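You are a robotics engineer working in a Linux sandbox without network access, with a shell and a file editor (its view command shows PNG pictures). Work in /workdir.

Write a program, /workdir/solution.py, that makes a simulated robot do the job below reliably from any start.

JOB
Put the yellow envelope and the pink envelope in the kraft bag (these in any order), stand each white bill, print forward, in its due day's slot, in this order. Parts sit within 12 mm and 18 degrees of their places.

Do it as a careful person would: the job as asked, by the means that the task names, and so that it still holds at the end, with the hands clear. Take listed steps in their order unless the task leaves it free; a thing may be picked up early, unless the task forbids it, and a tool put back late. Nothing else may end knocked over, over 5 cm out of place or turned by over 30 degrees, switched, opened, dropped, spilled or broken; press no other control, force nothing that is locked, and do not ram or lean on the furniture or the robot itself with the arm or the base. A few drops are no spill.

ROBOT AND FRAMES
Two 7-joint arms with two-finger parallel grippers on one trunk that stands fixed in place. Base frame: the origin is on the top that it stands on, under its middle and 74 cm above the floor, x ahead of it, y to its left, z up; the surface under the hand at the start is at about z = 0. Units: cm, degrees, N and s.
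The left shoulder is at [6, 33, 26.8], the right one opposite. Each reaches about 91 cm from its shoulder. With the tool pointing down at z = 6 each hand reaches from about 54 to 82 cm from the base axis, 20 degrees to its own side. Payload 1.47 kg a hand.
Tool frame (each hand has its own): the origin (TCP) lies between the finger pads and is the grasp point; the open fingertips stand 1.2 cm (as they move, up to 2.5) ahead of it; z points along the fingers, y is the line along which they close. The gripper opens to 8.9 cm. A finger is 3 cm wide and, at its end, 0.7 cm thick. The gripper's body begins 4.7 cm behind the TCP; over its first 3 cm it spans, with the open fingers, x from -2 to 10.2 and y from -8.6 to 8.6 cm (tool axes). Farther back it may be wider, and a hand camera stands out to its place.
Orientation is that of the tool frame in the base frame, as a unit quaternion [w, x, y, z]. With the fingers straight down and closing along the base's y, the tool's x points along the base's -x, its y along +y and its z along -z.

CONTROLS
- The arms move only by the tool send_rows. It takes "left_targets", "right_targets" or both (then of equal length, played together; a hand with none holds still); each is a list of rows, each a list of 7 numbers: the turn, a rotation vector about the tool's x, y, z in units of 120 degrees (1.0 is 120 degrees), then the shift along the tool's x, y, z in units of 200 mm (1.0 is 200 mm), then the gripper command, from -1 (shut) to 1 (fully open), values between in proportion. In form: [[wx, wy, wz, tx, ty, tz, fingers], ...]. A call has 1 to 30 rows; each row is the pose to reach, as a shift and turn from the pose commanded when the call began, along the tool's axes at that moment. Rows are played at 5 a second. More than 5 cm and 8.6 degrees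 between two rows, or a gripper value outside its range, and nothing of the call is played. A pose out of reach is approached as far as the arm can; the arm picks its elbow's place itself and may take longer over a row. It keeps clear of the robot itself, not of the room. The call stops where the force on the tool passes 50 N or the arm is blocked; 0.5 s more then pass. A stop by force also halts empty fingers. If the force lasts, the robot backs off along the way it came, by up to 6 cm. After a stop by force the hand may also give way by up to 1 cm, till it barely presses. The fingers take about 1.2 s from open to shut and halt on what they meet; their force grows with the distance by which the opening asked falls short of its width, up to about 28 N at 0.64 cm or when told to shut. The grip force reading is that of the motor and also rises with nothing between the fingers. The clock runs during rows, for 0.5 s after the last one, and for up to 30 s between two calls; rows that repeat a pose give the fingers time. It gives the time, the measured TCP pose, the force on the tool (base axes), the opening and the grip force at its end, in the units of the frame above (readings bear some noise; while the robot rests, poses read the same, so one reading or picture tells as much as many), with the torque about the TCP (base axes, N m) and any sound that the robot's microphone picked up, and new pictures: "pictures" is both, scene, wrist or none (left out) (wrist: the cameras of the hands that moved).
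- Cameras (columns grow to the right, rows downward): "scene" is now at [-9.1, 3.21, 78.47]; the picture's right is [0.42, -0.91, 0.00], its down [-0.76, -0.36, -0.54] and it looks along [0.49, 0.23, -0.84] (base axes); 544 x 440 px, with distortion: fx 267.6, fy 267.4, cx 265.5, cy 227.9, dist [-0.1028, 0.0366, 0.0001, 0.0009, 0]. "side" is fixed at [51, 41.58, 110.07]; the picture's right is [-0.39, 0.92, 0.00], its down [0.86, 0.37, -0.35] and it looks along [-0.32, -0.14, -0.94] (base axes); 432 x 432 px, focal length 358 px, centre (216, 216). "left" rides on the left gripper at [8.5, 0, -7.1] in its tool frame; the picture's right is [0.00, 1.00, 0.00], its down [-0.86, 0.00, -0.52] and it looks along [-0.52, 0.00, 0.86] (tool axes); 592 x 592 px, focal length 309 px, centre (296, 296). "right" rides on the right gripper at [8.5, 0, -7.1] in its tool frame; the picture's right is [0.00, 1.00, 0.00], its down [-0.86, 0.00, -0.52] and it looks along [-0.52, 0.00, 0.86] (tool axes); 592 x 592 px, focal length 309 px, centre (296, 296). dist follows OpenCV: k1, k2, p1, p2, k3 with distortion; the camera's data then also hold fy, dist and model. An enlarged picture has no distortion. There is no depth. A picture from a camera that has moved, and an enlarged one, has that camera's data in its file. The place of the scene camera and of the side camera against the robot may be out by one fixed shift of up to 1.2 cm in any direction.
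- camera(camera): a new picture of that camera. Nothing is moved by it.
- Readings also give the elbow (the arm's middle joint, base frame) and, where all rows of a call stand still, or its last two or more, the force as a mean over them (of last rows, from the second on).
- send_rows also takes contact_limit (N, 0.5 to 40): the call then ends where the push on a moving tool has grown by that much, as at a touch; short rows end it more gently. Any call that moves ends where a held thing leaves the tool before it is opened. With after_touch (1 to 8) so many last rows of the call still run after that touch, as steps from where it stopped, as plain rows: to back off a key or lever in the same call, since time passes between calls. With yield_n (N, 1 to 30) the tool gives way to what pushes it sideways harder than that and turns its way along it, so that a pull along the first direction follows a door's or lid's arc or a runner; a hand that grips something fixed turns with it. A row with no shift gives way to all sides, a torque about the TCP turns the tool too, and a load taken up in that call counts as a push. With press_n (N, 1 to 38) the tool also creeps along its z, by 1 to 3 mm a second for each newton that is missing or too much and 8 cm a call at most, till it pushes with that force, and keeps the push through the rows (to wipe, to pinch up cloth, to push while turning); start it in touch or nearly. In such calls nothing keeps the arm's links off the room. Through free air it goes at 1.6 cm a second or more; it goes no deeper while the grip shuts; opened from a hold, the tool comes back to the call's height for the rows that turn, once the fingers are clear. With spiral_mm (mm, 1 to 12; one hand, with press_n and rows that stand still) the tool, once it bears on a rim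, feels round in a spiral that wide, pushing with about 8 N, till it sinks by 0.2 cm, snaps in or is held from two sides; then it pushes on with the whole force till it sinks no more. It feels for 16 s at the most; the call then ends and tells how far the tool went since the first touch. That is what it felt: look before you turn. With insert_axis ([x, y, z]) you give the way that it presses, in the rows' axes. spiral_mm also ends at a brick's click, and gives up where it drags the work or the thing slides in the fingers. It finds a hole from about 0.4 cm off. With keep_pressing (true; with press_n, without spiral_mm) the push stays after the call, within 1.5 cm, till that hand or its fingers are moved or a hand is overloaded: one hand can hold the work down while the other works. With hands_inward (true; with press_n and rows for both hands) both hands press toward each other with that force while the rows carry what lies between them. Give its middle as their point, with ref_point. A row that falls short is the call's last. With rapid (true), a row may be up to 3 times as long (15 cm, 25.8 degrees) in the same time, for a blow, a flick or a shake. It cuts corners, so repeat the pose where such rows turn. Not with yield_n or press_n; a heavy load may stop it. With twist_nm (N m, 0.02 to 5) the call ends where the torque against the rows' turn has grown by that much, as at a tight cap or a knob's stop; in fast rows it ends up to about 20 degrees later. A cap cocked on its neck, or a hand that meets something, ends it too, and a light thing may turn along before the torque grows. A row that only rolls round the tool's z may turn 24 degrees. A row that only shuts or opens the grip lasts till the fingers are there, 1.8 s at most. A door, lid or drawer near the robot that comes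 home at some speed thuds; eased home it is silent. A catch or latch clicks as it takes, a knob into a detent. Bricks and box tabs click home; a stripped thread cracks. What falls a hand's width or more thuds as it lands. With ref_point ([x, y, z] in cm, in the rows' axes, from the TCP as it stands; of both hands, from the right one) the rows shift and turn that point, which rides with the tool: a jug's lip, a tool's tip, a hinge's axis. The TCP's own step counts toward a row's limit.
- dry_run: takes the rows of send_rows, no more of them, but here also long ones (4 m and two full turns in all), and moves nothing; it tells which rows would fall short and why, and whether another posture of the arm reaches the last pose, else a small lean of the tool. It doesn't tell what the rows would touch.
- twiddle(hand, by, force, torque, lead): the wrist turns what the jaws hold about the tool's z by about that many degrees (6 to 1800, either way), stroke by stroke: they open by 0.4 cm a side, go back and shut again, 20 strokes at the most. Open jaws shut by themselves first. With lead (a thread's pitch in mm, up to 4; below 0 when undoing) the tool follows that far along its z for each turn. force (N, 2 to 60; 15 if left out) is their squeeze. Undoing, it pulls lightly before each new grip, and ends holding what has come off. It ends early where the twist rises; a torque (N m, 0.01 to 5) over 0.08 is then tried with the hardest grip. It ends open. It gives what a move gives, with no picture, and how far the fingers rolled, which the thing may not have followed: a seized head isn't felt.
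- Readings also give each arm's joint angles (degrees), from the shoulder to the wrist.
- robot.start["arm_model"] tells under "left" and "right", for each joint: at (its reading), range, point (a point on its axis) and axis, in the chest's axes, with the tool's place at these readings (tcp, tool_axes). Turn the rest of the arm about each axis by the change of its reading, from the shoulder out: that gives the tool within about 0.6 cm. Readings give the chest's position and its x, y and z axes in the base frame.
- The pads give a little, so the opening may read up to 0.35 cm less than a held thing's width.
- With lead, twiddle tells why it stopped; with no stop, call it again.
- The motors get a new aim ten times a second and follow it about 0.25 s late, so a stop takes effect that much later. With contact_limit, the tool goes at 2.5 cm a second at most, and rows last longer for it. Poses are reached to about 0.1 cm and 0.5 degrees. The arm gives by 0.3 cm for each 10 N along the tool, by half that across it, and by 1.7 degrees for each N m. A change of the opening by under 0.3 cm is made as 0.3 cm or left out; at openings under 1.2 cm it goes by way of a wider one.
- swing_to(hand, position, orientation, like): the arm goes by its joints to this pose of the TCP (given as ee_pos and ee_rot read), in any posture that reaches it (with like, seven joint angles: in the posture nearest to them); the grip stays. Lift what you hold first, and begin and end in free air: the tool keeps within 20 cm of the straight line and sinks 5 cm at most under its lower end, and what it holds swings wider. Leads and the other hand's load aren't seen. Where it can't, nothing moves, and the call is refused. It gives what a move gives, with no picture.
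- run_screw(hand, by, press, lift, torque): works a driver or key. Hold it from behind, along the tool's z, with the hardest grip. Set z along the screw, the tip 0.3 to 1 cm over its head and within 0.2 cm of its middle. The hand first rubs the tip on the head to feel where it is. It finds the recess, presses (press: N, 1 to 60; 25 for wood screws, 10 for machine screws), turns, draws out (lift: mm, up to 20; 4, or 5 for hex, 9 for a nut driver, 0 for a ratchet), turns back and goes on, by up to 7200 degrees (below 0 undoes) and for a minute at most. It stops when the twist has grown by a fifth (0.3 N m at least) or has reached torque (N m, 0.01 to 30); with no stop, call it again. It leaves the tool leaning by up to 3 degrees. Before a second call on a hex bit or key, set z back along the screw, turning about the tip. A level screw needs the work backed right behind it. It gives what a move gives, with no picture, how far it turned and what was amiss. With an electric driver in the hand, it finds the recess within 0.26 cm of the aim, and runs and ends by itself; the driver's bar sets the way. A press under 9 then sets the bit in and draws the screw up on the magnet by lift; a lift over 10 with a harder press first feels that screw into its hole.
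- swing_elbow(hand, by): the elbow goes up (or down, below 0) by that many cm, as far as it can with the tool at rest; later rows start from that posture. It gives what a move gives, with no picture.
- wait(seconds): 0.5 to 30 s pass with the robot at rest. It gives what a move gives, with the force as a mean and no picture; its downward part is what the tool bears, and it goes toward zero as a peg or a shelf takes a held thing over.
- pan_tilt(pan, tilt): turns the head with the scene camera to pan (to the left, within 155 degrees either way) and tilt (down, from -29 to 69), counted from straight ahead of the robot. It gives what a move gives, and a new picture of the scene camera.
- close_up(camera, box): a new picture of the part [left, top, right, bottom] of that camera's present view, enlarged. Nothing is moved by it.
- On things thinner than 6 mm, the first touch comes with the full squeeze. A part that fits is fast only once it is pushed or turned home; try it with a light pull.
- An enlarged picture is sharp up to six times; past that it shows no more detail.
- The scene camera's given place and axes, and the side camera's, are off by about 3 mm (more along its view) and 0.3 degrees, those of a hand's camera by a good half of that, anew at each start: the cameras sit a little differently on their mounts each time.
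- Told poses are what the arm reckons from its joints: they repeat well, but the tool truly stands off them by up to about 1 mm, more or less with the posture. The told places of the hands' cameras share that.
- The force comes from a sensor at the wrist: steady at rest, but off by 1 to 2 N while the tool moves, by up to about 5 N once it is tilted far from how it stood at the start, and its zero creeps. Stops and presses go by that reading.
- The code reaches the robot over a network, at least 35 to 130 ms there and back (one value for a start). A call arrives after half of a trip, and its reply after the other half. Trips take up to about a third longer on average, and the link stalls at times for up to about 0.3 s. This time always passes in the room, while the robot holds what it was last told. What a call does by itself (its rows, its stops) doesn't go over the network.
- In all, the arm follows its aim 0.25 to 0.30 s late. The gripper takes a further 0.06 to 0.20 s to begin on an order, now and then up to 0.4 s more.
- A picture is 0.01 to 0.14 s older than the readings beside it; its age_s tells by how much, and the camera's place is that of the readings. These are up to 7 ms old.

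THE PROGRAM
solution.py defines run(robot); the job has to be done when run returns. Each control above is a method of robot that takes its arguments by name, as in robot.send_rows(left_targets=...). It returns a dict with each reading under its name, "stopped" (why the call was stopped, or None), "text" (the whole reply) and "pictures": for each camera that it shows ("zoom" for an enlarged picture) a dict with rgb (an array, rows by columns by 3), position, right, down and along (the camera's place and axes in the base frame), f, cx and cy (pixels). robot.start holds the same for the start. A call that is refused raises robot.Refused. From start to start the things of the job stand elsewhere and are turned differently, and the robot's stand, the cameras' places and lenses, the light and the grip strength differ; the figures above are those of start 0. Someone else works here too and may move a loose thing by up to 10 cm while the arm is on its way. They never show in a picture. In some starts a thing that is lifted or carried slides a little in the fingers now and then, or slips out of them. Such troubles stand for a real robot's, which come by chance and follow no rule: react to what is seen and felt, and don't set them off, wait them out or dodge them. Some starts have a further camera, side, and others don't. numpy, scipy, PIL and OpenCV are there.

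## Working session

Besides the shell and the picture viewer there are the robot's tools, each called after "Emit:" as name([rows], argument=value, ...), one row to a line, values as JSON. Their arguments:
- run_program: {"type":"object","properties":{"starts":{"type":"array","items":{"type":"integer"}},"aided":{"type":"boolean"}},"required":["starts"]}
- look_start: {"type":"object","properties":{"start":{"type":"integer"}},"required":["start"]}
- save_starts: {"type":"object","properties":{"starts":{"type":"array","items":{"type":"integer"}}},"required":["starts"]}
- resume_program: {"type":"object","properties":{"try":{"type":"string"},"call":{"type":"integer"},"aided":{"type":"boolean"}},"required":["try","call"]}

Start 0 reads:
time: 0.0
left_ee_pos: [6.61, 62.39, 42.85]
left_ee_rot: [0.0, 0.0, 1.0, 0.0]
left_wrist_force: [0.0, 0.0, 0.0]
left_moment: [0.0, 0.0, 0.0]
left_gripper_width: 8.88
left_grasp_force: 0.0
left_joint angles: [-79.4, -31.7, -5.8, 112.5, -3.1, 99.2, 95.1]
left_elbow: [3.49, 22.3, 54.5]
right_ee_pos: [31.83, 3.62, 37.69]
right_ee_rot: [0.0, 0.0, 1.0, 0.0]
right_wrist_force: [0.0, 0.0, 0.0]
right_moment: [0.0, 0.0, 0.0]
right_gripper_width: 8.88
right_grasp_force: 0.0
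right_joint angles: [49.9, -5.1, 4.6, 98.2, 0.4, 87.0, -125.5]
right_elbow: [7.29, -30.78, 56.5]
chest position: [0.0, 0.0, 26.79]
chest axes: [[1.0, 0.0, 0.0], [0.0, 1.0, 0.0], [0.0, 0.0, 1.0]]
head pan, tilt: [24.9, 57.3]
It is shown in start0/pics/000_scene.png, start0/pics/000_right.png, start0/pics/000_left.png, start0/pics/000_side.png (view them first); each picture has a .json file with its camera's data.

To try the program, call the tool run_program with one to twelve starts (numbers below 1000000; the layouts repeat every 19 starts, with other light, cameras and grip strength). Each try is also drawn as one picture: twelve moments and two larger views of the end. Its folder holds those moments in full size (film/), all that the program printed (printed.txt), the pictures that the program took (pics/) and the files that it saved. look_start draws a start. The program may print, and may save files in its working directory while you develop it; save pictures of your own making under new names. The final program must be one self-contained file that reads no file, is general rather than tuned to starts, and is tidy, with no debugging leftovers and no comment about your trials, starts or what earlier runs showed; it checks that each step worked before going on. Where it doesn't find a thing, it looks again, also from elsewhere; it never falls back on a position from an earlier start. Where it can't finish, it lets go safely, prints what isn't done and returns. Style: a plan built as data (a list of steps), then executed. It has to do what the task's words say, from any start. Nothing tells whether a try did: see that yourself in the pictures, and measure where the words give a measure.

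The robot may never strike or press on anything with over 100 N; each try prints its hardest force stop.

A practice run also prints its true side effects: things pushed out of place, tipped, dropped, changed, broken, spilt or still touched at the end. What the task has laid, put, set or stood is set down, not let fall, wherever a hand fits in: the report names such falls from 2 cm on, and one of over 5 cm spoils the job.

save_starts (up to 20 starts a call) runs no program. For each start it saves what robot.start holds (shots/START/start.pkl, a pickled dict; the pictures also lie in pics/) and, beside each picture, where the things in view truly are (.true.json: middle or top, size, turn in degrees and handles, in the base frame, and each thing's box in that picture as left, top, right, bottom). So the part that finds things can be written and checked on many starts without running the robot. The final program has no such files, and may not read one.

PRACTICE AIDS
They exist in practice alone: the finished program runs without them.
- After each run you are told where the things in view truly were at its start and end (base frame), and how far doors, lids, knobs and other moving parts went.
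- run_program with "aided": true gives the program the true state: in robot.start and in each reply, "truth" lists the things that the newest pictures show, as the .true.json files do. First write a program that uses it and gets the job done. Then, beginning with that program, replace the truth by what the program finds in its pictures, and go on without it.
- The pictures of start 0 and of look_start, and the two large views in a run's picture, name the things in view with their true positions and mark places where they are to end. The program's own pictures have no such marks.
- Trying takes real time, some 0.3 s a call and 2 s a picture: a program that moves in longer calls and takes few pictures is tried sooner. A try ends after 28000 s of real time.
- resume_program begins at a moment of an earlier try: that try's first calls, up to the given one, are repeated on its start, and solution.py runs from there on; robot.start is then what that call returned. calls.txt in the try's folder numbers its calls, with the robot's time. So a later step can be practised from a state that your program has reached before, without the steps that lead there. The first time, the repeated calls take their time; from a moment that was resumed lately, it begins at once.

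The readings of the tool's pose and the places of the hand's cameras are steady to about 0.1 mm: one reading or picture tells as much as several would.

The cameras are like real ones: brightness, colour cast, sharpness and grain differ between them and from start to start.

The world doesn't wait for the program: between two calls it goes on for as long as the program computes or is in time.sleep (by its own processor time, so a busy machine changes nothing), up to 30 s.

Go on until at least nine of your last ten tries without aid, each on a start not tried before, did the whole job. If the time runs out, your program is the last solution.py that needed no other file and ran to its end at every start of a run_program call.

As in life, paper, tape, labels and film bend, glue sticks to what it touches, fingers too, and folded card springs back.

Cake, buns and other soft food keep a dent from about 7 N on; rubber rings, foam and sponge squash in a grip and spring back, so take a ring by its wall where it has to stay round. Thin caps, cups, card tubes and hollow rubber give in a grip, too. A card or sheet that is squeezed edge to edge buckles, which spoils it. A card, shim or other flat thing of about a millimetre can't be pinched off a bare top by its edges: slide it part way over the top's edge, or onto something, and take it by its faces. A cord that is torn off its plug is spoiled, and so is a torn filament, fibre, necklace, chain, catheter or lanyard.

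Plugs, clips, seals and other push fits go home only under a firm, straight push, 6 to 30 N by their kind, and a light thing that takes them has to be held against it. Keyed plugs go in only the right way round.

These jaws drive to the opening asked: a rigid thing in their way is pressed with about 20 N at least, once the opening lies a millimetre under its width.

```bash
cd /workdir; ls -laR . | head -50; for f in start0/pics/*.json; do echo $f; cat $f; echo; done
```

```text
.:
total 16
drwxr-xr-x  4 agent agent 4096 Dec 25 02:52 .
drwxr-xr-x 22 root  root  4096 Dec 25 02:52 ..
drwxr-xr-x  2 agent agent 4096 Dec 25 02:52 pics
drwxr-xr-x  3 agent agent 4096 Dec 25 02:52 start0

./pics:
total 8
drwxr-xr-x 2 agent agent 4096 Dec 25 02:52 .
drwxr-xr-x 4 agent agent 4096 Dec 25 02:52 ..

./start0:
total 12
drwxr-xr-x 3 agent agent 4096 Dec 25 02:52 .
drwxr-xr-x 4 agent agent 4096 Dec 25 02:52 ..
drwxr-xr-x 2 agent agent 4096 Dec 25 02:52 pics

./start0/pics:
total 1492
drwxr-xr-x 2 agent agent   4096 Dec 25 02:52 .
drwxr-xr-x 3 agent agent   4096 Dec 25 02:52 ..
-rw-r--r-- 1 agent agent    189 Jan  1  1970 000_left.json
-rw-r--r-- 1 agent agent 426270 Jan  1  1970 000_left.png
-rw-r--r-- 1 agent agent    192 Jan  1  1970 000_right.json
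-rw-r--r-- 1 agent agent 445920 Jan  1  1970 000_right.png
-rw-r--r-- 1 agent agent    271 Jan  1  1970 000_scene.json
-rw-r--r-- 1 agent agent 331281 Jan  1  1970 000_scene.png
-rw-r--r-- 1 agent agent    194 Jan  1  1970 000_side.json
-rw-r--r-- 1 agent agent 293759 Jan  1  1970 000_side.png
start0/pics/000_left.json
{"position": [-1.84, 62.33, 49.88], "right": [0.0004, 1.0, -0.0009], "down": [0.8564, 0.0, 0.5164], "along": [0.5164, -0.001, -0.8564], "f": 309.0, "cx": 296.0, "cy": 296.0, "age_s": 0.026}
start0/pics/000_right.json
{"position": [23.2, 3.79, 44.82], "right": [-0.0001, 1.0, -0.0009], "down": [0.8561, 0.0005, 0.5168], "along": [0.5168, -0.0007, -0.8561], "f": 309.0, "cx": 296.0, "cy": 296.0, "age_s": 0.036}
start0/pics/000_scene.json
{"position": [-9.1, 3.21, 78.47], "right": [0.4218, -0.9067, 0.0], "down": [-0.7633, -0.3551, -0.5397], "along": [0.4893, 0.2276, -0.8419], "f": 267.6, "cx": 265.5, "cy": 227.9, "fy": 267.4, "dist": [-0.1028, 0.0366, 0.0001, 0.0009, 0], "model": "radial", "age_s": 0.051}
start0/pics/000_side.json
{"position": [51.0, 41.58, 110.07], "right": [-0.3913, 0.9203, 0.0], "down": [0.8629, 0.3669, -0.3474], "along": [-0.3197, -0.136, -0.9377], "f": 357.8, "cx": 216.0, "cy": 216.0, "age_s": 0.121}
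```

View /workdir/start0/pics/000_scene.png

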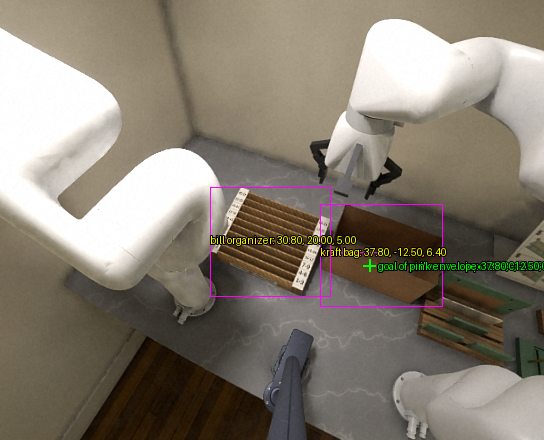

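View /workdir/start0/pics/000_right.png

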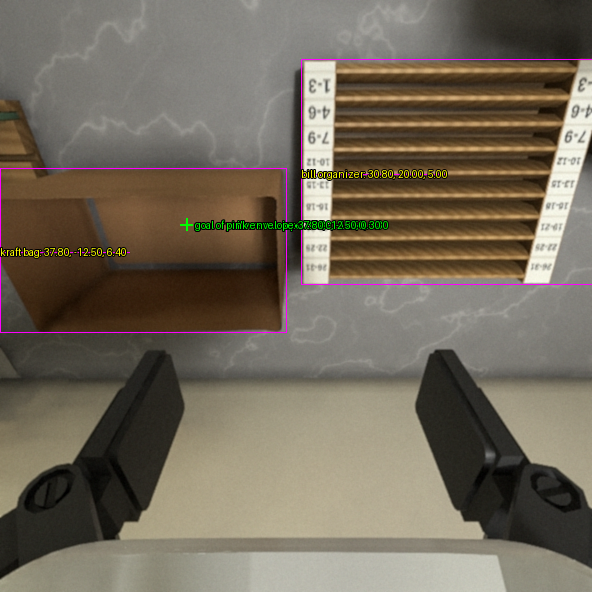

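View /workdir/start0/pics/000_left.png

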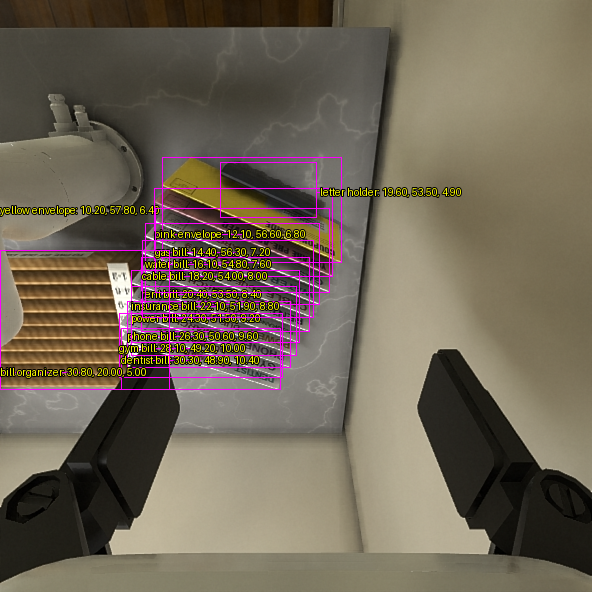

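View /workdir/start0/pics/000_side.png

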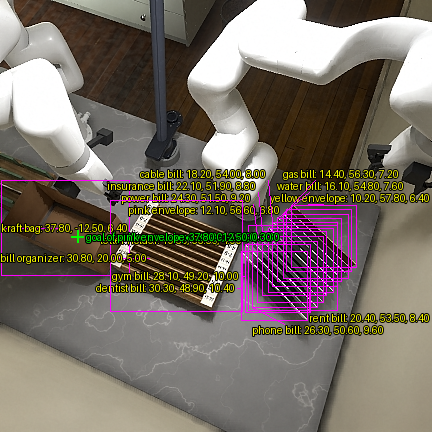

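Emit:
save_starts(starts=[0,1,2,3,4,5,6,7,8,9,10,11,12,13,14,15,16,17,18])

```text
shots/0: start.pkl, pics/000_scene.true.json, pics/000_right.true.json, pics/000_left.true.json, pics/000_side.true.json
shots/1: start.pkl, pics/000_scene.true.json, pics/000_right.true.json, pics/000_left.true.json, pics/000_side.true.json
shots/2: start.pkl, pics/000_scene.true.json, pics/000_right.true.json, pics/000_left.true.json, pics/000_side.true.json
shots/3: start.pkl, pics/000_scene.true.json, pics/000_right.true.json, pics/000_left.true.json, pics/000_side.true.json
shots/4: start.pkl, pics/000_scene.true.json, pics/000_right.true.json, pics/000_left.true.json, pics/000_side.true.json
shots/5: start.pkl, pics/000_scene.true.json, pics/000_right.true.json, pics/000_left.true.json, pics/000_side.true.json
shots/6: start.pkl, pics/000_scene.true.json, pics/000_right.true.json, pics/000_left.true.json, pics/000_side.true.json
shots/7: start.pkl, pics/000_scene.true.json, pics/000_right.true.json, pics/000_left.true.json, pics/000_side.true.json
shots/8: start.pkl, pics/000_scene.true.json, pics/000_right.true.json, pics/000_left.true.json, pics/000_side.true.json
shots/9: start.pkl, pics/000_scene.true.json, pics/000_right.true.json, pics/000_left.true.json, pics/000_side.true.json
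shots/10: start.pkl, pics/000_scene.true.json, pics/000_right.true.json, pics/000_left.true.json, pics/000_side.true.json
shots/11: start.pkl, pics/000_scene.true.json, pics/000_right.true.json, pics/000_left.true.json, pics/000_side.true.json
shots/12: start.pkl, pics/000_scene.true.json, pics/000_right.true.json, pics/000_left.true.json, pics/000_side.true.json
shots/13: start.pkl, pics/000_scene.true.json, pics/000_right.true.json, pics/000_left.true.json, pics/000_side.true.json
shots/14: start.pkl, pics/000_scene.true.json, pics/000_right.true.json, pics/000_left.true.json, pics/000_side.true.json
shots/15: start.pkl, pics/000_scene.true.json, pics/000_right.true.json, pics/000_left.true.json, pics/000_side.true.json
shots/16: start.pkl, pics/000_scene.true.json, pics/000_right.true.json, pics/000_left.true.json, pics/000_side.true.json
shots/17: start.pkl, pics/000_scene.true.json, pics/000_right.true.json, pics/000_left.true.json, pics/000_side.true.json
shots/18: start.pkl, pics/000_scene.true.json, pics/000_right.true.json, pics/000_left.true.json, pics/000_side.true.json
```

```bash
cd /workdir; ls -R shots | head -40; nproc; free -g; python3 -c "import cv2, numpy, scipy, PIL; print(cv2.__version__, numpy.__version__, scipy.__version__, PIL.__version__)"; python3 --version; pip list 2>/dev/null; fc-list | head -30
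```

```text
shots:
0
1
10
11
12
13
14
15
16
17
18
2
3
4
5
6
7
8
9

shots/0:
pics
start.pkl

shots/0/pics:
000_left.json
000_left.png
000_left.true.json
000_right.json
000_right.png
000_right.true.json
000_scene.json
000_scene.png
000_scene.true.json
000_side.json
000_side.png
000_side.true.json

shots/1:
2
               total        used        free      shared  buff/cache   available
Mem:               3           0           3           0           0           3
Swap:              0           0           0
4.12.0 2.3.5 1.16.1 12.3.0
Python 3.13.15bash: fc-list: command not found
```

```bash
cd /workdir; cat > summ.py <<'E'
import json,glob,pickle,sys
for s in range(19):
    d=pickle.load(open(f'shots/{s}/start.pkl','rb'))
    th={}
    for f in glob.glob(f'shots/{s}/pics/*.true.json'):
        for t in json.load(open(f))['things']: th[t['name']]=t
    print('== start',s,'L',d['left_ee_pos'],d['left_ee_rot'],'R',d['right_ee_pos'],d['right_ee_rot'],d['head pan, tilt'],list(d['pictures']), d['chest position'])
    for n,t in sorted(th.items(), key=lambda kv: kv[1]['centre'][2] if 'bill' in kv[0] and 'org' not in kv[0] or 'env' in kv[0] else 100):
        print('   ',n,{k:v for k,v in t.items() if k not in('box','name')})
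E
python3 summ.py | head -120
```

```text
== start 0 L [6.61, 62.39, 42.85] [0.0, 0.0, 1.0, 0.0] R [31.83, 3.62, 37.69] [0.0, 0.0, 1.0, 0.0] [24.9, 57.3] ['scene', 'right', 'left', 'side'] [0.0, 0.0, 26.79]
    yellow envelope {'centre': [10.2, 57.8, 6.4], 'size': [24.1, 0.2, 10.5], 'yaw': -115.0, 'tilt': 10, 'foot_top_z': [1.2, 11.6]}
    pink envelope {'centre': [12.1, 56.6, 6.8], 'size': [24.1, 0.2, 10.5], 'yaw': -115.0, 'tilt': 10, 'foot_top_z': [1.6, 12.0]}
    gas bill {'centre': [14.4, 56.3, 7.2], 'size': [24.1, 0.2, 10.5], 'yaw': -115.0, 'tilt': 10, 'foot_top_z': [2.0, 12.4]}
    water bill {'centre': [16.1, 54.8, 7.6], 'size': [24.1, 0.2, 10.5], 'yaw': -115.0, 'tilt': 10, 'foot_top_z': [2.4, 12.8]}
    cable bill {'centre': [18.2, 54.0, 8.0], 'size': [24.1, 0.2, 10.5], 'yaw': -115.0, 'tilt': 10, 'foot_top_z': [2.8, 13.2]}
    rent bill {'centre': [20.4, 53.5, 8.4], 'size': [24.1, 0.2, 10.5], 'yaw': -115.0, 'tilt': 10, 'foot_top_z': [3.2, 13.6]}
    insurance bill {'centre': [22.1, 51.9, 8.8], 'size': [24.1, 0.2, 10.5], 'yaw': -115.0, 'tilt': 10, 'foot_top_z': [3.6, 14.0]}
    power bill {'centre': [24.3, 51.5, 9.2], 'size': [24.1, 0.2, 10.5], 'yaw': -115.0, 'tilt': 10, 'foot_top_z': [4.0, 14.4]}
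    phone bill {'centre': [26.3, 50.6, 9.6], 'size': [24.1, 0.2, 10.5], 'yaw': -115.0, 'tilt': 10, 'foot_top_z': [4.4, 14.8]}
    gym bill {'centre': [28.1, 49.2, 10.0], 'size': [24.1, 0.2, 10.5], 'yaw': -115.0, 'tilt': 10, 'foot_top_z': [4.8, 15.2]}
    dentist bill {'centre': [30.3, 48.9, 10.4], 'size': [24.1, 0.2, 10.5], 'yaw': -115.0, 'tilt': 10, 'foot_top_z': [5.2, 15.6]}
    kraft bag {'centre': [37.8, -12.5, 6.4], 'corners': [[30.3, 1.5, 12.0], [30.3, -26.5, 0.0], [45.3, -26.5, 2.7], [45.3, 1.5, 0.0]], 'top_z': 16.0}
    bill organizer {'centre': [30.8, 20.0, 5.0], 'size': [31.5, 23.4, 10.1], 'yaw': -90.0, 'tilt': 0, 'foot_top_z': [0.0, 10.1]}
    letter holder {'centre': [19.6, 53.5, 4.9], 'size': [14.0, 25.7, 9.8], 'yaw': -115.0, 'tilt': 0, 'foot_top_z': [0.0, 9.8]}
== start 1 L [43.55, 47.65, 37.77] [0.0, 0.0, 1.0, 0.001] R [31.89, 2.89, 41.41] [0.0, 0.0, 1.0, 0.0] [8.3, 55.1] ['scene', 'right', 'left', 'side'] [0.01, -0.01, 26.81]
    yellow envelope {'centre': [27.3, 43.9, 6.4], 'size': [24.1, 0.2, 10.5], 'yaw': -108.0, 'tilt': 10, 'foot_top_z': [1.2, 11.6]}
    pink envelope {'centre': [29.3, 42.9, 6.8], 'size': [24.1, 0.2, 10.5], 'yaw': -108.0, 'tilt': 10, 'foot_top_z': [1.6, 12.0]}
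    gas bill {'centre': [31.6, 42.8, 7.2], 'size': [24.1, 0.2, 10.5], 'yaw': -108.0, 'tilt': 10, 'foot_top_z': [2.0, 12.4]}
    water bill {'centre': [33.5, 41.6, 7.6], 'size': [24.1, 0.2, 10.5], 'yaw': -108.0, 'tilt': 10, 'foot_top_z': [2.4, 12.8]}
    cable bill {'centre': [35.7, 41.0, 8.0], 'size': [24.1, 0.2, 10.5], 'yaw': -108.0, 'tilt': 10, 'foot_top_z': [2.8, 13.2]}
    rent bill {'centre': [37.9, 40.7, 8.4], 'size': [24.1, 0.2, 10.5], 'yaw': -108.0, 'tilt': 10, 'foot_top_z': [3.2, 13.6]}
    insurance bill {'centre': [39.8, 39.4, 8.8], 'size': [24.1, 0.2, 10.5], 'yaw': -108.0, 'tilt': 10, 'foot_top_z': [3.6, 14.0]}
    power bill {'centre': [42.0, 39.2, 9.2], 'size': [24.1, 0.2, 10.5], 'yaw': -108.0, 'tilt': 10, 'foot_top_z': [4.0, 14.4]}
    phone bill {'centre': [44.1, 38.5, 9.6], 'size': [24.1, 0.2, 10.5], 'yaw': -108.0, 'tilt': 10, 'foot_top_z': [4.4, 14.8]}
    gym bill {'centre': [46.0, 37.3, 10.0], 'size': [24.1, 0.2, 10.5], 'yaw': -108.0, 'tilt': 10, 'foot_top_z': [4.8, 15.2]}
    dentist bill {'centre': [48.3, 37.3, 10.4], 'size': [24.1, 0.2, 10.5], 'yaw': -108.0, 'tilt': 10, 'foot_top_z': [5.2, 15.6]}
    kraft bag {'centre': [42.8, -27.5, 6.4], 'corners': [[35.3, -13.5, 12.0], [35.3, -41.5, 0.0], [50.3, -41.5, 2.7], [50.3, -13.5, 0.0]], 'top_z': 16.0}
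    letter holder {'centre': [37.2, 40.6, 4.9], 'size': [14.0, 25.7, 9.8], 'yaw': -108.0, 'tilt': 0, 'foot_top_z': [0.0, 9.8]}
    bill organizer {'centre': [35.8, 5.0, 5.0], 'size': [31.5, 23.4, 10.1], 'yaw': -90.0, 'tilt': 0, 'foot_top_z': [0.0, 10.1]}
== start 2 L [29.45, 44.35, 46.26] [0.0, 0.0, 1.0, 0.0] R [39.09, 0.34, 43.91] [-0.001, -0.001, 1.0, -0.001] [8.2, 56.5] ['scene', 'right', 'left', 'side'] [0.01, 0.01, 26.82]
    yellow envelope {'centre': [27.5, 43.3, 6.4], 'size': [24.1, 0.2, 10.5], 'yaw': -88.0, 'tilt': 10, 'foot_top_z': [1.2, 11.6]}
    pink envelope {'centre': [29.7, 43.1, 6.8], 'size': [24.1, 0.2, 10.5], 'yaw': -88.0, 'tilt': 10, 'foot_top_z': [1.6, 12.0]}
    gas bill {'centre': [31.9, 43.8, 7.2], 'size': [24.1, 0.2, 10.5], 'yaw': -88.0, 'tilt': 10, 'foot_top_z': [2.0, 12.4]}
    water bill {'centre': [34.1, 43.3, 7.6], 'size': [24.1, 0.2, 10.5], 'yaw': -88.0, 'tilt': 10, 'foot_top_z': [2.4, 12.8]}
    cable bill {'centre': [36.3, 43.5, 8.0], 'size': [24.1, 0.2, 10.5], 'yaw': -88.0, 'tilt': 10, 'foot_top_z': [2.8, 13.2]}
    rent bill {'centre': [38.5, 44.0, 8.4], 'size': [24.1, 0.2, 10.5], 'yaw': -88.0, 'tilt': 10, 'foot_top_z': [3.2, 13.6]}
    insurance bill {'centre': [40.7, 43.3, 8.8], 'size': [24.1, 0.2, 10.5], 'yaw': -88.0, 'tilt': 10, 'foot_top_z': [3.6, 14.0]}
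    power bill {'centre': [42.9, 43.9, 9.2], 'size': [24.1, 0.2, 10.5], 'yaw': -88.0, 'tilt': 10, 'foot_top_z': [4.0, 14.4]}
    phone bill {'centre': [45.1, 44.0, 9.6], 'size': [24.1, 0.2, 10.5], 'yaw': -88.0, 'tilt': 10, 'foot_top_z': [4.4, 14.8]}
    gym bill {'centre': [47.3, 43.5, 10.0], 'size': [24.1, 0.2, 10.5], 'yaw': -88.0, 'tilt': 10, 'foot_top_z': [4.8, 15.2]}
    dentist bill {'centre': [49.5, 44.3, 10.4], 'size': [24.1, 0.2, 10.5], 'yaw': -88.0, 'tilt': 10, 'foot_top_z': [5.2, 15.6]}
    kraft bag {'centre': [37.8, -22.5, 6.4], 'corners': [[30.3, -8.5, 12.0], [30.3, -36.5, 0.0], [45.3, -36.5, 2.7], [45.3, -8.5, 0.0]], 'top_z': 16.0}
    bill organizer {'centre': [30.8, 10.0, 5.0], 'size': [31.5, 23.4, 10.1], 'yaw': -90.0, 'tilt': 0, 'foot_top_z': [0.0, 10.1]}
    letter holder {'centre': [37.9, 43.6, 4.9], 'size': [14.0, 25.7, 9.8], 'yaw': -88.0, 'tilt': 0, 'foot_top_z': [0.0, 9.8]}
== start 3 L [30.06, 44.13, 39.88] [-0.001, 0.001, 1.0, -0.001] R [32.01, 2.78, 38.5] [-0.001, 0.002, 1.0, 0.0] [5.2, 58.3] ['scene', 'right', 'left', 'side'] [-0.02, -0.02, 26.79]
    yellow envelope {'centre': [20.3, 36.8, 6.4], 'size': [24.1, 0.2, 10.5], 'yaw': -92.0, 'tilt': 10, 'foot_top_z': [1.2, 11.6]}
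    pink envelope {'centre': [22.5, 36.4, 6.8], 'size': [24.1, 0.2, 10.5], 'yaw': -92.0, 'tilt': 10, 'foot_top_z': [1.6, 12.0]}
    gas bill {'centre': [24.7, 37.0, 7.2], 'size': [24.1, 0.2, 10.5], 'yaw': -92.0, 'tilt': 10, 'foot_top_z': [2.0, 12.4]}
    water bill {'centre': [26.9, 36.4, 7.6], 'size': [24.1, 0.2, 10.5], 'yaw': -92.0, 'tilt': 10, 'foot_top_z': [2.4, 12.8]}
    cable bill {'centre': [29.1, 36.5, 8.0], 'size': [24.1, 0.2, 10.5], 'yaw': -92.0, 'tilt': 10, 'foot_top_z': [2.8, 13.2]}
    rent bill {'centre': [31.3, 36.8, 8.4], 'size': [24.1, 0.2, 10.5], 'yaw': -92.0, 'tilt': 10, 'foot_top_z': [3.2, 13.6]}
    insurance bill {'centre': [33.5, 36.1, 8.8], 'size': [24.1, 0.2, 10.5], 'yaw': -92.0, 'tilt': 10, 'foot_top_z': [3.6, 14.0]}
    power bill {'centre': [35.7, 36.5, 9.2], 'size': [24.1, 0.2, 10.5], 'yaw': -92.0, 'tilt': 10, 'foot_top_z': [4.0, 14.4]}
    phone bill {'centre': [37.9, 36.5, 9.6], 'size': [24.1, 0.2, 10.5], 'yaw': -92.0, 'tilt': 10, 'foot_top_z': [4.4, 14.8]}
    gym bill {'centre': [40.1, 35.9, 10.0], 'size': [24.1, 0.2, 10.5], 'yaw': -92.0, 'tilt': 10, 'foot_top_z': [4.8, 15.2]}
    dentist bill {'centre': [42.3, 36.5, 10.4], 'size': [24.1, 0.2, 10.5], 'yaw': -92.0, 'tilt': 10, 'foot_top_z': [5.2, 15.6]}
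    kraft bag {'centre': [42.8, -27.5, 6.4], 'corners': [[35.3, -13.5, 12.0], [35.3, -41.5, 0.0], [50.3, -41.5, 2.7], [50.3, -13.5, 0.0]], 'top_z': 16.0}
    bill organizer {'centre': [35.8, 5.0, 5.0], 'size': [31.5, 23.4, 10.1], 'yaw': -90.0, 'tilt': 0, 'foot_top_z': [0.0, 10.1]}
    letter holder {'centre': [30.7, 36.5, 4.9], 'size': [14.0, 25.7, 9.8], 'yaw': -92.0, 'tilt': 0, 'foot_top_z': [0.0, 9.8]}
== start 4 L [30.68, 38.77, 42.16] [0.0, -0.001, 1.0, 0.0] R [31.46, 6.09, 43.44] [0.0, 0.0, 1.0, 0.0] [6.2, 58.7] ['scene', 'right', 'left', 'side'] [-0.01, -0.01, 26.79]
    yellow envelope {'centre': [18.8, 34.6, 6.4], 'size': [24.1, 0.2, 10.5], 'yaw': -82.0, 'tilt': 10, 'foot_top_z': [1.2, 11.6]}
    pink envelope {'centre': [21.0, 34.7, 6.8], 'size': [24.1, 0.2, 10.5], 'yaw': -82.0, 'tilt': 10, 'foot_top_z': [1.6, 12.0]}
    gas bill {'centre': [23.1, 35.6, 7.2], 'size': [24.1, 0.2, 10.5], 'yaw': -82.0, 'tilt': 10, 'foot_top_z': [2.0, 12.4]}
    water bill {'centre': [25.4, 35.3, 7.6], 'size': [24.1, 0.2, 10.5], 'yaw': -82.0, 'tilt': 10, 'foot_top_z': [2.4, 12.8]}
    cable bill {'centre': [27.5, 35.7, 8.0], 'size': [24.1, 0.2, 10.5], 'yaw': -82.0, 'tilt': 10, 'foot_top_z': [2.8, 13.2]}
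    rent bill {'centre': [29.7, 36.5, 8.4], 'size': [24.1, 0.2, 10.5], 'yaw': -82.0, 'tilt': 10, 'foot_top_z': [3.2, 13.6]}
    insurance bill {'centre': [31.9, 36.1, 8.8], 'size': [24.1, 0.2, 10.5], 'yaw': -82.0, 'tilt': 10, 'foot_top_z': [3.6, 14.0]}
    power bill {'centre': [34.0, 36.8, 9.2], 'size': [24.1, 0.2, 10.5], 'yaw': -82.0, 'tilt': 10, 'foot_top_z': [4.0, 14.4]}
    phone bill {'centre': [36.2, 37.2, 9.6], 'size': [24.1, 0.2, 10.5], 'yaw': -82.0, 'tilt': 10, 'foot_top_z': [4.4, 14.8]}
    gym bill {'centre': [38.5, 36.9, 10.0], 'size': [24.1, 0.2, 10.5], 'yaw': -82.0, 'tilt': 10, 'foot_top_z': [4.8, 15.2]}
    dentist bill {'centre': [40.6, 37.9, 10.4], 'size': [24.1, 0.2, 10.5], 'yaw': -82.0, 'tilt': 10, 'foot_top_z': [5.2, 15.6]}
    kraft bag {'centre': [42.8, -27.5, 6.4], 'corners': [[35.3, -13.5, 12.0], [35.3, -41.5, 0.0], [50.3, -41.5, 2.7], [50.3, -13.5, 0.0]], 'top_z': 16.0}
    letter holder {'centre': [29.0, 36.0, 4.9], 'size': [14.0, 25.7, 9.8], 'yaw': -82.0, 'tilt': 0, 'foot_top_z': [0.0, 9.8]}
    bill organizer {'centre': [35.8, 5.0, 5.0], 'size': [31.5, 23.4, 10.1], 'yaw': -90.0, 'tilt': 0, 'foot_top_z': [0.0, 10.1]}
== start 5 L [30.3, 41.6, 46.64] [0.0, 0.0, 1.0, 0.0] R [32.71, -33.01, 35.7] [0.0, 0.0, 1.0, 0.0] [0.9, 61.1] ['scene', 'right', 'left', 'side'] [-0.0, -0.01, 26.8]
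    yellow envelope {'centre': [17.1, 33.3, 6.4], 'size': [24.1, 0.2, 10.5], 'yaw': -92.0, 'tilt': 10, 'foot_top_z': [1.2, 11.6]}
    pink envelope {'centre': [19.3, 33.0, 6.8], 'size': [24.1, 0.2, 10.5], 'yaw': -92.0, 'tilt': 10, 'foot_top_z': [1.6, 12.0]}
    gas bill {'centre': [21.6, 33.5, 7.2], 'size': [24.1, 0.2, 10.5], 'yaw': -92.0, 'tilt': 10, 'foot_top_z': [2.0, 12.4]}
    water bill {'centre': [23.7, 32.9, 7.6], 'size': [24.1, 0.2, 10.5], 'yaw': -92.0, 'tilt': 10, 'foot_top_z': [2.4, 12.8]}
    cable bill {'centre': [25.9, 32.9, 8.0], 'size': [24.1, 0.2, 10.5], 'yaw': -92.0, 'tilt': 10, 'foot_top_z': [2.8, 13.2]}
    rent bill {'centre': [28.1, 33.3, 8.4], 'size': [24.1, 0.2, 10.5], 'yaw': -92.0, 'tilt': 10, 'foot_top_z': [3.2, 13.6]}
    insurance bill {'centre': [30.3, 32.5, 8.8], 'size': [24.1, 0.2, 10.5], 'yaw': -92.0, 'tilt': 10, 'foot_top_z': [3.6, 14.0]}
    power bill {'centre': [32.5, 32.9, 9.2], 'size': [24.1, 0.2, 10.5], 'yaw': -92.0, 'tilt': 10, 'foot_top_z': [4.0, 14.4]}
    phone bill {'centre': [34.7, 32.8, 9.6], 'size': [24.1, 0.2, 10.5], 'yaw': -92.0, 'tilt': 10, 'foot_top_z': [4.4, 14.8]}
    gym bill {'centre': [36.9, 32.2, 10.0], 'size': [24.1, 0.2, 10.5], 'yaw': -92.0, 'tilt': 10, 'foot_top_z': [4.8, 15.2]}
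    dentist bill {'centre': [39.1, 32.8, 10.4], 'size': [24.1, 0.2, 10.5], 'yaw': -92.0, 'tilt': 10, 'foot_top_z': [5.2, 15.6]}
    kraft bag {'centre': [32.8, -32.5, 6.4], 'corners': [[25.3, -18.5, 12.0], [25.3, -46.5, 0.0], [40.3, -46.5, 2.7], [40.3, -18.5, 0.0]], 'top_z': 16.0}
    top panel {'centre': [32.7, -61.5, 6.6], 'size': [22.8, 11.6, 0.8], 'yaw': -90.0, 'tilt': 90, 'foot_top_z': [0.8, 12.4]}
    short upright {'centre': [23.5, -61.5, 3.6], 'size': [9.4, 0.8, 5.6], 'yaw': -90.0, 'tilt': 0, 'foot_top_z': [0.8, 6.4]}
    back panel {'centre': [28.1, -61.5, 3.6], 'size': [16.8, 0.4, 5.6], 'yaw': -90.0, 'tilt': 0, 'foot_top_z': [0.8, 6.4]}
== start 6 L [26.11, 38.22, 48.05] [0.0, -0.001, 1.0, 0.0] R [31.88, 3.35, 45.68] [0.001, 0.0, 1.0, 0.0] [-3.7, 59.1] ['scene', 'right', 'left', 'side'] [-0.01, -0.0, 26.81]
    yellow envelope {'centre': [26.1, 27.9, 6.4], 'size': [24.1, 0.2, 10.5], 'yaw': -70.0, 'tilt': 10, 'foot_top_z': [1.2, 11.6]}
    pink envelope {'centre': [28.3, 28.3, 6.8], 'size': [24.1, 0.2, 10.5], 'yaw': -70.0, 'tilt': 10, 'foot_top_z': [1.6, 12.0]}
    gas bill {'centre': [30.1, 29.7, 7.2], 'size': [24.1, 0.2, 10.5], 'yaw': -70.0, 'tilt': 10, 'foot_top_z': [2.0, 12.4]}
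    water bill {'centre': [32.4, 29.9, 7.6], 'size': [24.1, 0.2, 10.5], 'yaw': -70.0, 'tilt': 10, 'foot_top_z': [2.4, 12.8]}
    cable bill {'centre': [34.4, 30.7, 8.0], 'size': [24.1, 0.2, 10.5], 'yaw': -70.0, 'tilt': 10, 'foot_top_z': [2.8, 13.2]}
    rent bill {'centre': [36.4, 31.9, 8.4], 'size': [24.1, 0.2, 10.5], 'yaw': -70.0, 'tilt': 10, 'foot_top_z': [3.2, 13.6]}
    insurance bill {'centre': [38.7, 31.9, 8.8], 'size': [24.1, 0.2, 10.5], 'yaw': -70.0, 'tilt': 10, 'foot_top_z': [3.6, 14.0]}
    power bill {'centre': [40.6, 33.1, 9.2], 'size': [24.1, 0.2, 10.5], 'yaw': -70.0, 'tilt': 10, 'foot_top_z': [4.0, 14.4]}
    phone bill {'centre': [42.6, 33.9, 9.6], 'size': [24.1, 0.2, 10.5], 'yaw': -70.0, 'tilt': 10, 'foot_top_z': [4.4, 14.8]}
    gym bill {'centre': [44.9, 34.1, 10.0], 'size': [24.1, 0.2, 10.5], 'yaw': -70.0, 'tilt': 10, 'foot_top_z': [4.8, 15.2]}
    dentist bill {'centre': [46.7, 35.5, 10.4], 'size': [24.1, 0.2, 10.5], 'yaw': -70.0, 'tilt': 10, 'foot_top_z': [5.2, 15.6]}
    kraft bag {'centre': [32.8, -37.5, 6.4], 'corners': [[25.3, -23.5, 12.0], [25.3, -51.5, 0.0], [40.3, -51.5, 2.7], [40.3, -23.5, 0.0]], 'top_z': 16.0}
    bill organizer {'centre': [25.8, -5.0, 5.0], 'size': [31.5, 23.4, 10.1], 'yaw': -90.0, 'tilt': 0, 'foot_top_z': [0.0, 10.1]}
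== start 7 L [42.76, 44.63, 43.46] [0.0, 0.0, 1.0, 0.0] R [31.75, 4.49, 42.09] [0.0, 0.0, 1.0, -0.001] [0.3, 52.6] ['scene', 'right', 'left', 'side'] [0.0, -0.01, 26.81]
    yellow envelope {'centre': [36.9, 34.9, 6.4], 'size': [24.1, 0.2, 10.5], 'yaw': -86.0, 'tilt': 10, 'foot_top_z': [1.2, 11.6]}
    pink envelope {'centre': [39.1, 34.8, 6.8], 'size': [24.1, 0.2, 10.5], 'yaw': -86.0, 'tilt': 10, 'foot_top_z': [1.6, 12.0]}
    gas bill {'centre': [41.2, 35.6, 7.2], 'size': [24.1, 0.2, 10.5], 'yaw': -86.0, 'tilt': 10, 'foot_top_z': [2.0, 12.4]}
    water bill {'centre': [43.5, 35.2, 7.6], 'size': [24.1, 0.2, 10.5], 'yaw': -86.0, 'tilt': 10, 'foot_top_z': [2.4, 12.8]}
    cable bill {'centre': [45.7, 35.5, 8.0], 'size': [24.1, 0.2, 10.5], 'yaw': -86.0, 'tilt': 10, 'foot_top_z': [2.8, 13.2]}
    rent bill {'centre': [47.8, 36.0, 8.4], 'size': [24.1, 0.2, 10.5], 'yaw': -86.0, 'tilt': 10, 'foot_top_z': [3.2, 13.6]}
    insurance bill {'centre': [50.1, 35.5, 8.8], 'size': [24.1, 0.2, 10.5], 'yaw': -86.0, 'tilt': 10, 'foot_top_z': [3.6, 14.0]}
    power bill {'centre': [52.2, 36.2, 9.2], 'size': [24.1, 0.2, 10.5], 'yaw': -86.0, 'tilt': 10, 'foot_top_z': [4.0, 14.4]}
    phone bill {'centre': [54.4, 36.3, 9.6], 'size': [24.1, 0.2, 10.5], 'yaw': -86.0, 'tilt': 10, 'foot_top_z': [4.4, 14.8]}
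    gym bill {'centre': [56.6, 36.0, 10.0], 'size': [24.1, 0.2, 10.5], 'yaw': -86.0, 'tilt': 10, 'foot_top_z': [4.8, 15.2]}
    dentist bill {'centre': [58.8, 36.8, 10.4], 'size': [24.1, 0.2, 10.5], 'yaw': -86.0, 'tilt': 10, 'foot_top_z': [5.2, 15.6]}
    kraft bag {'centre': [42.8, -27.5, 6.4], 'corners': [[35.3, -13.5, 12.0], [35.3, -41.5, 0.0], [50.3, -41.5, 2.7], [50.3, -13.5, 0.0]], 'top_z': 16.0}
    bill organizer {'centre': [35.8, 5.0, 5.0], 'size': [31.5, 23.4, 10.1], 'yaw': -90.0, 'tilt': 0, 'foot_top_z': [0.0, 10.1]}
    letter holder {'centre': [47.2, 35.7, 4.9], 'size': [14.0, 25.7, 9.8], 'yaw': -86.0, 'tilt': 0, 'foot_top_z': [0.0, 9.8]}Traceback (most recent call last):
  File "/workdir/summ.py", line 9, in <module>
    print('   ',n,{k:v for k,v in t.items() if k not in('box','name')})
    ~~~~~^^^^^^^^^^^^^^^^^^^^^^^^^^^^^^^^^^^^^^^^^^^^^^^^^^^^^^^^^^^^^^
BrokenPipeError: [Errno 32] Broken pipe
```

```bash
cd /workdir; mkdir -p my; python3 -c "
import pickle, numpy as np, cv2
ims=[]
for s in range(19):
    d=pickle.load(open(f'shots/{s}/start.pkl','rb'))
    im=d['pictures']['scene']['rgb'].copy()
    im=cv2.resize(im,(408,330),interpolation=cv2.INTER_AREA)
    cv2.putText(im,str(s),(5,25),0,0.9,(255,0,0),2)
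    ims.append(im)
ims.append(ims[0]*0)
M=np.vstack([np.hstack(ims[i*5:i*5+5]) for i in range(4)])
cv2.imwrite('my/scenes.png',M[...,::-1])
"
```

```text
(no output)
```

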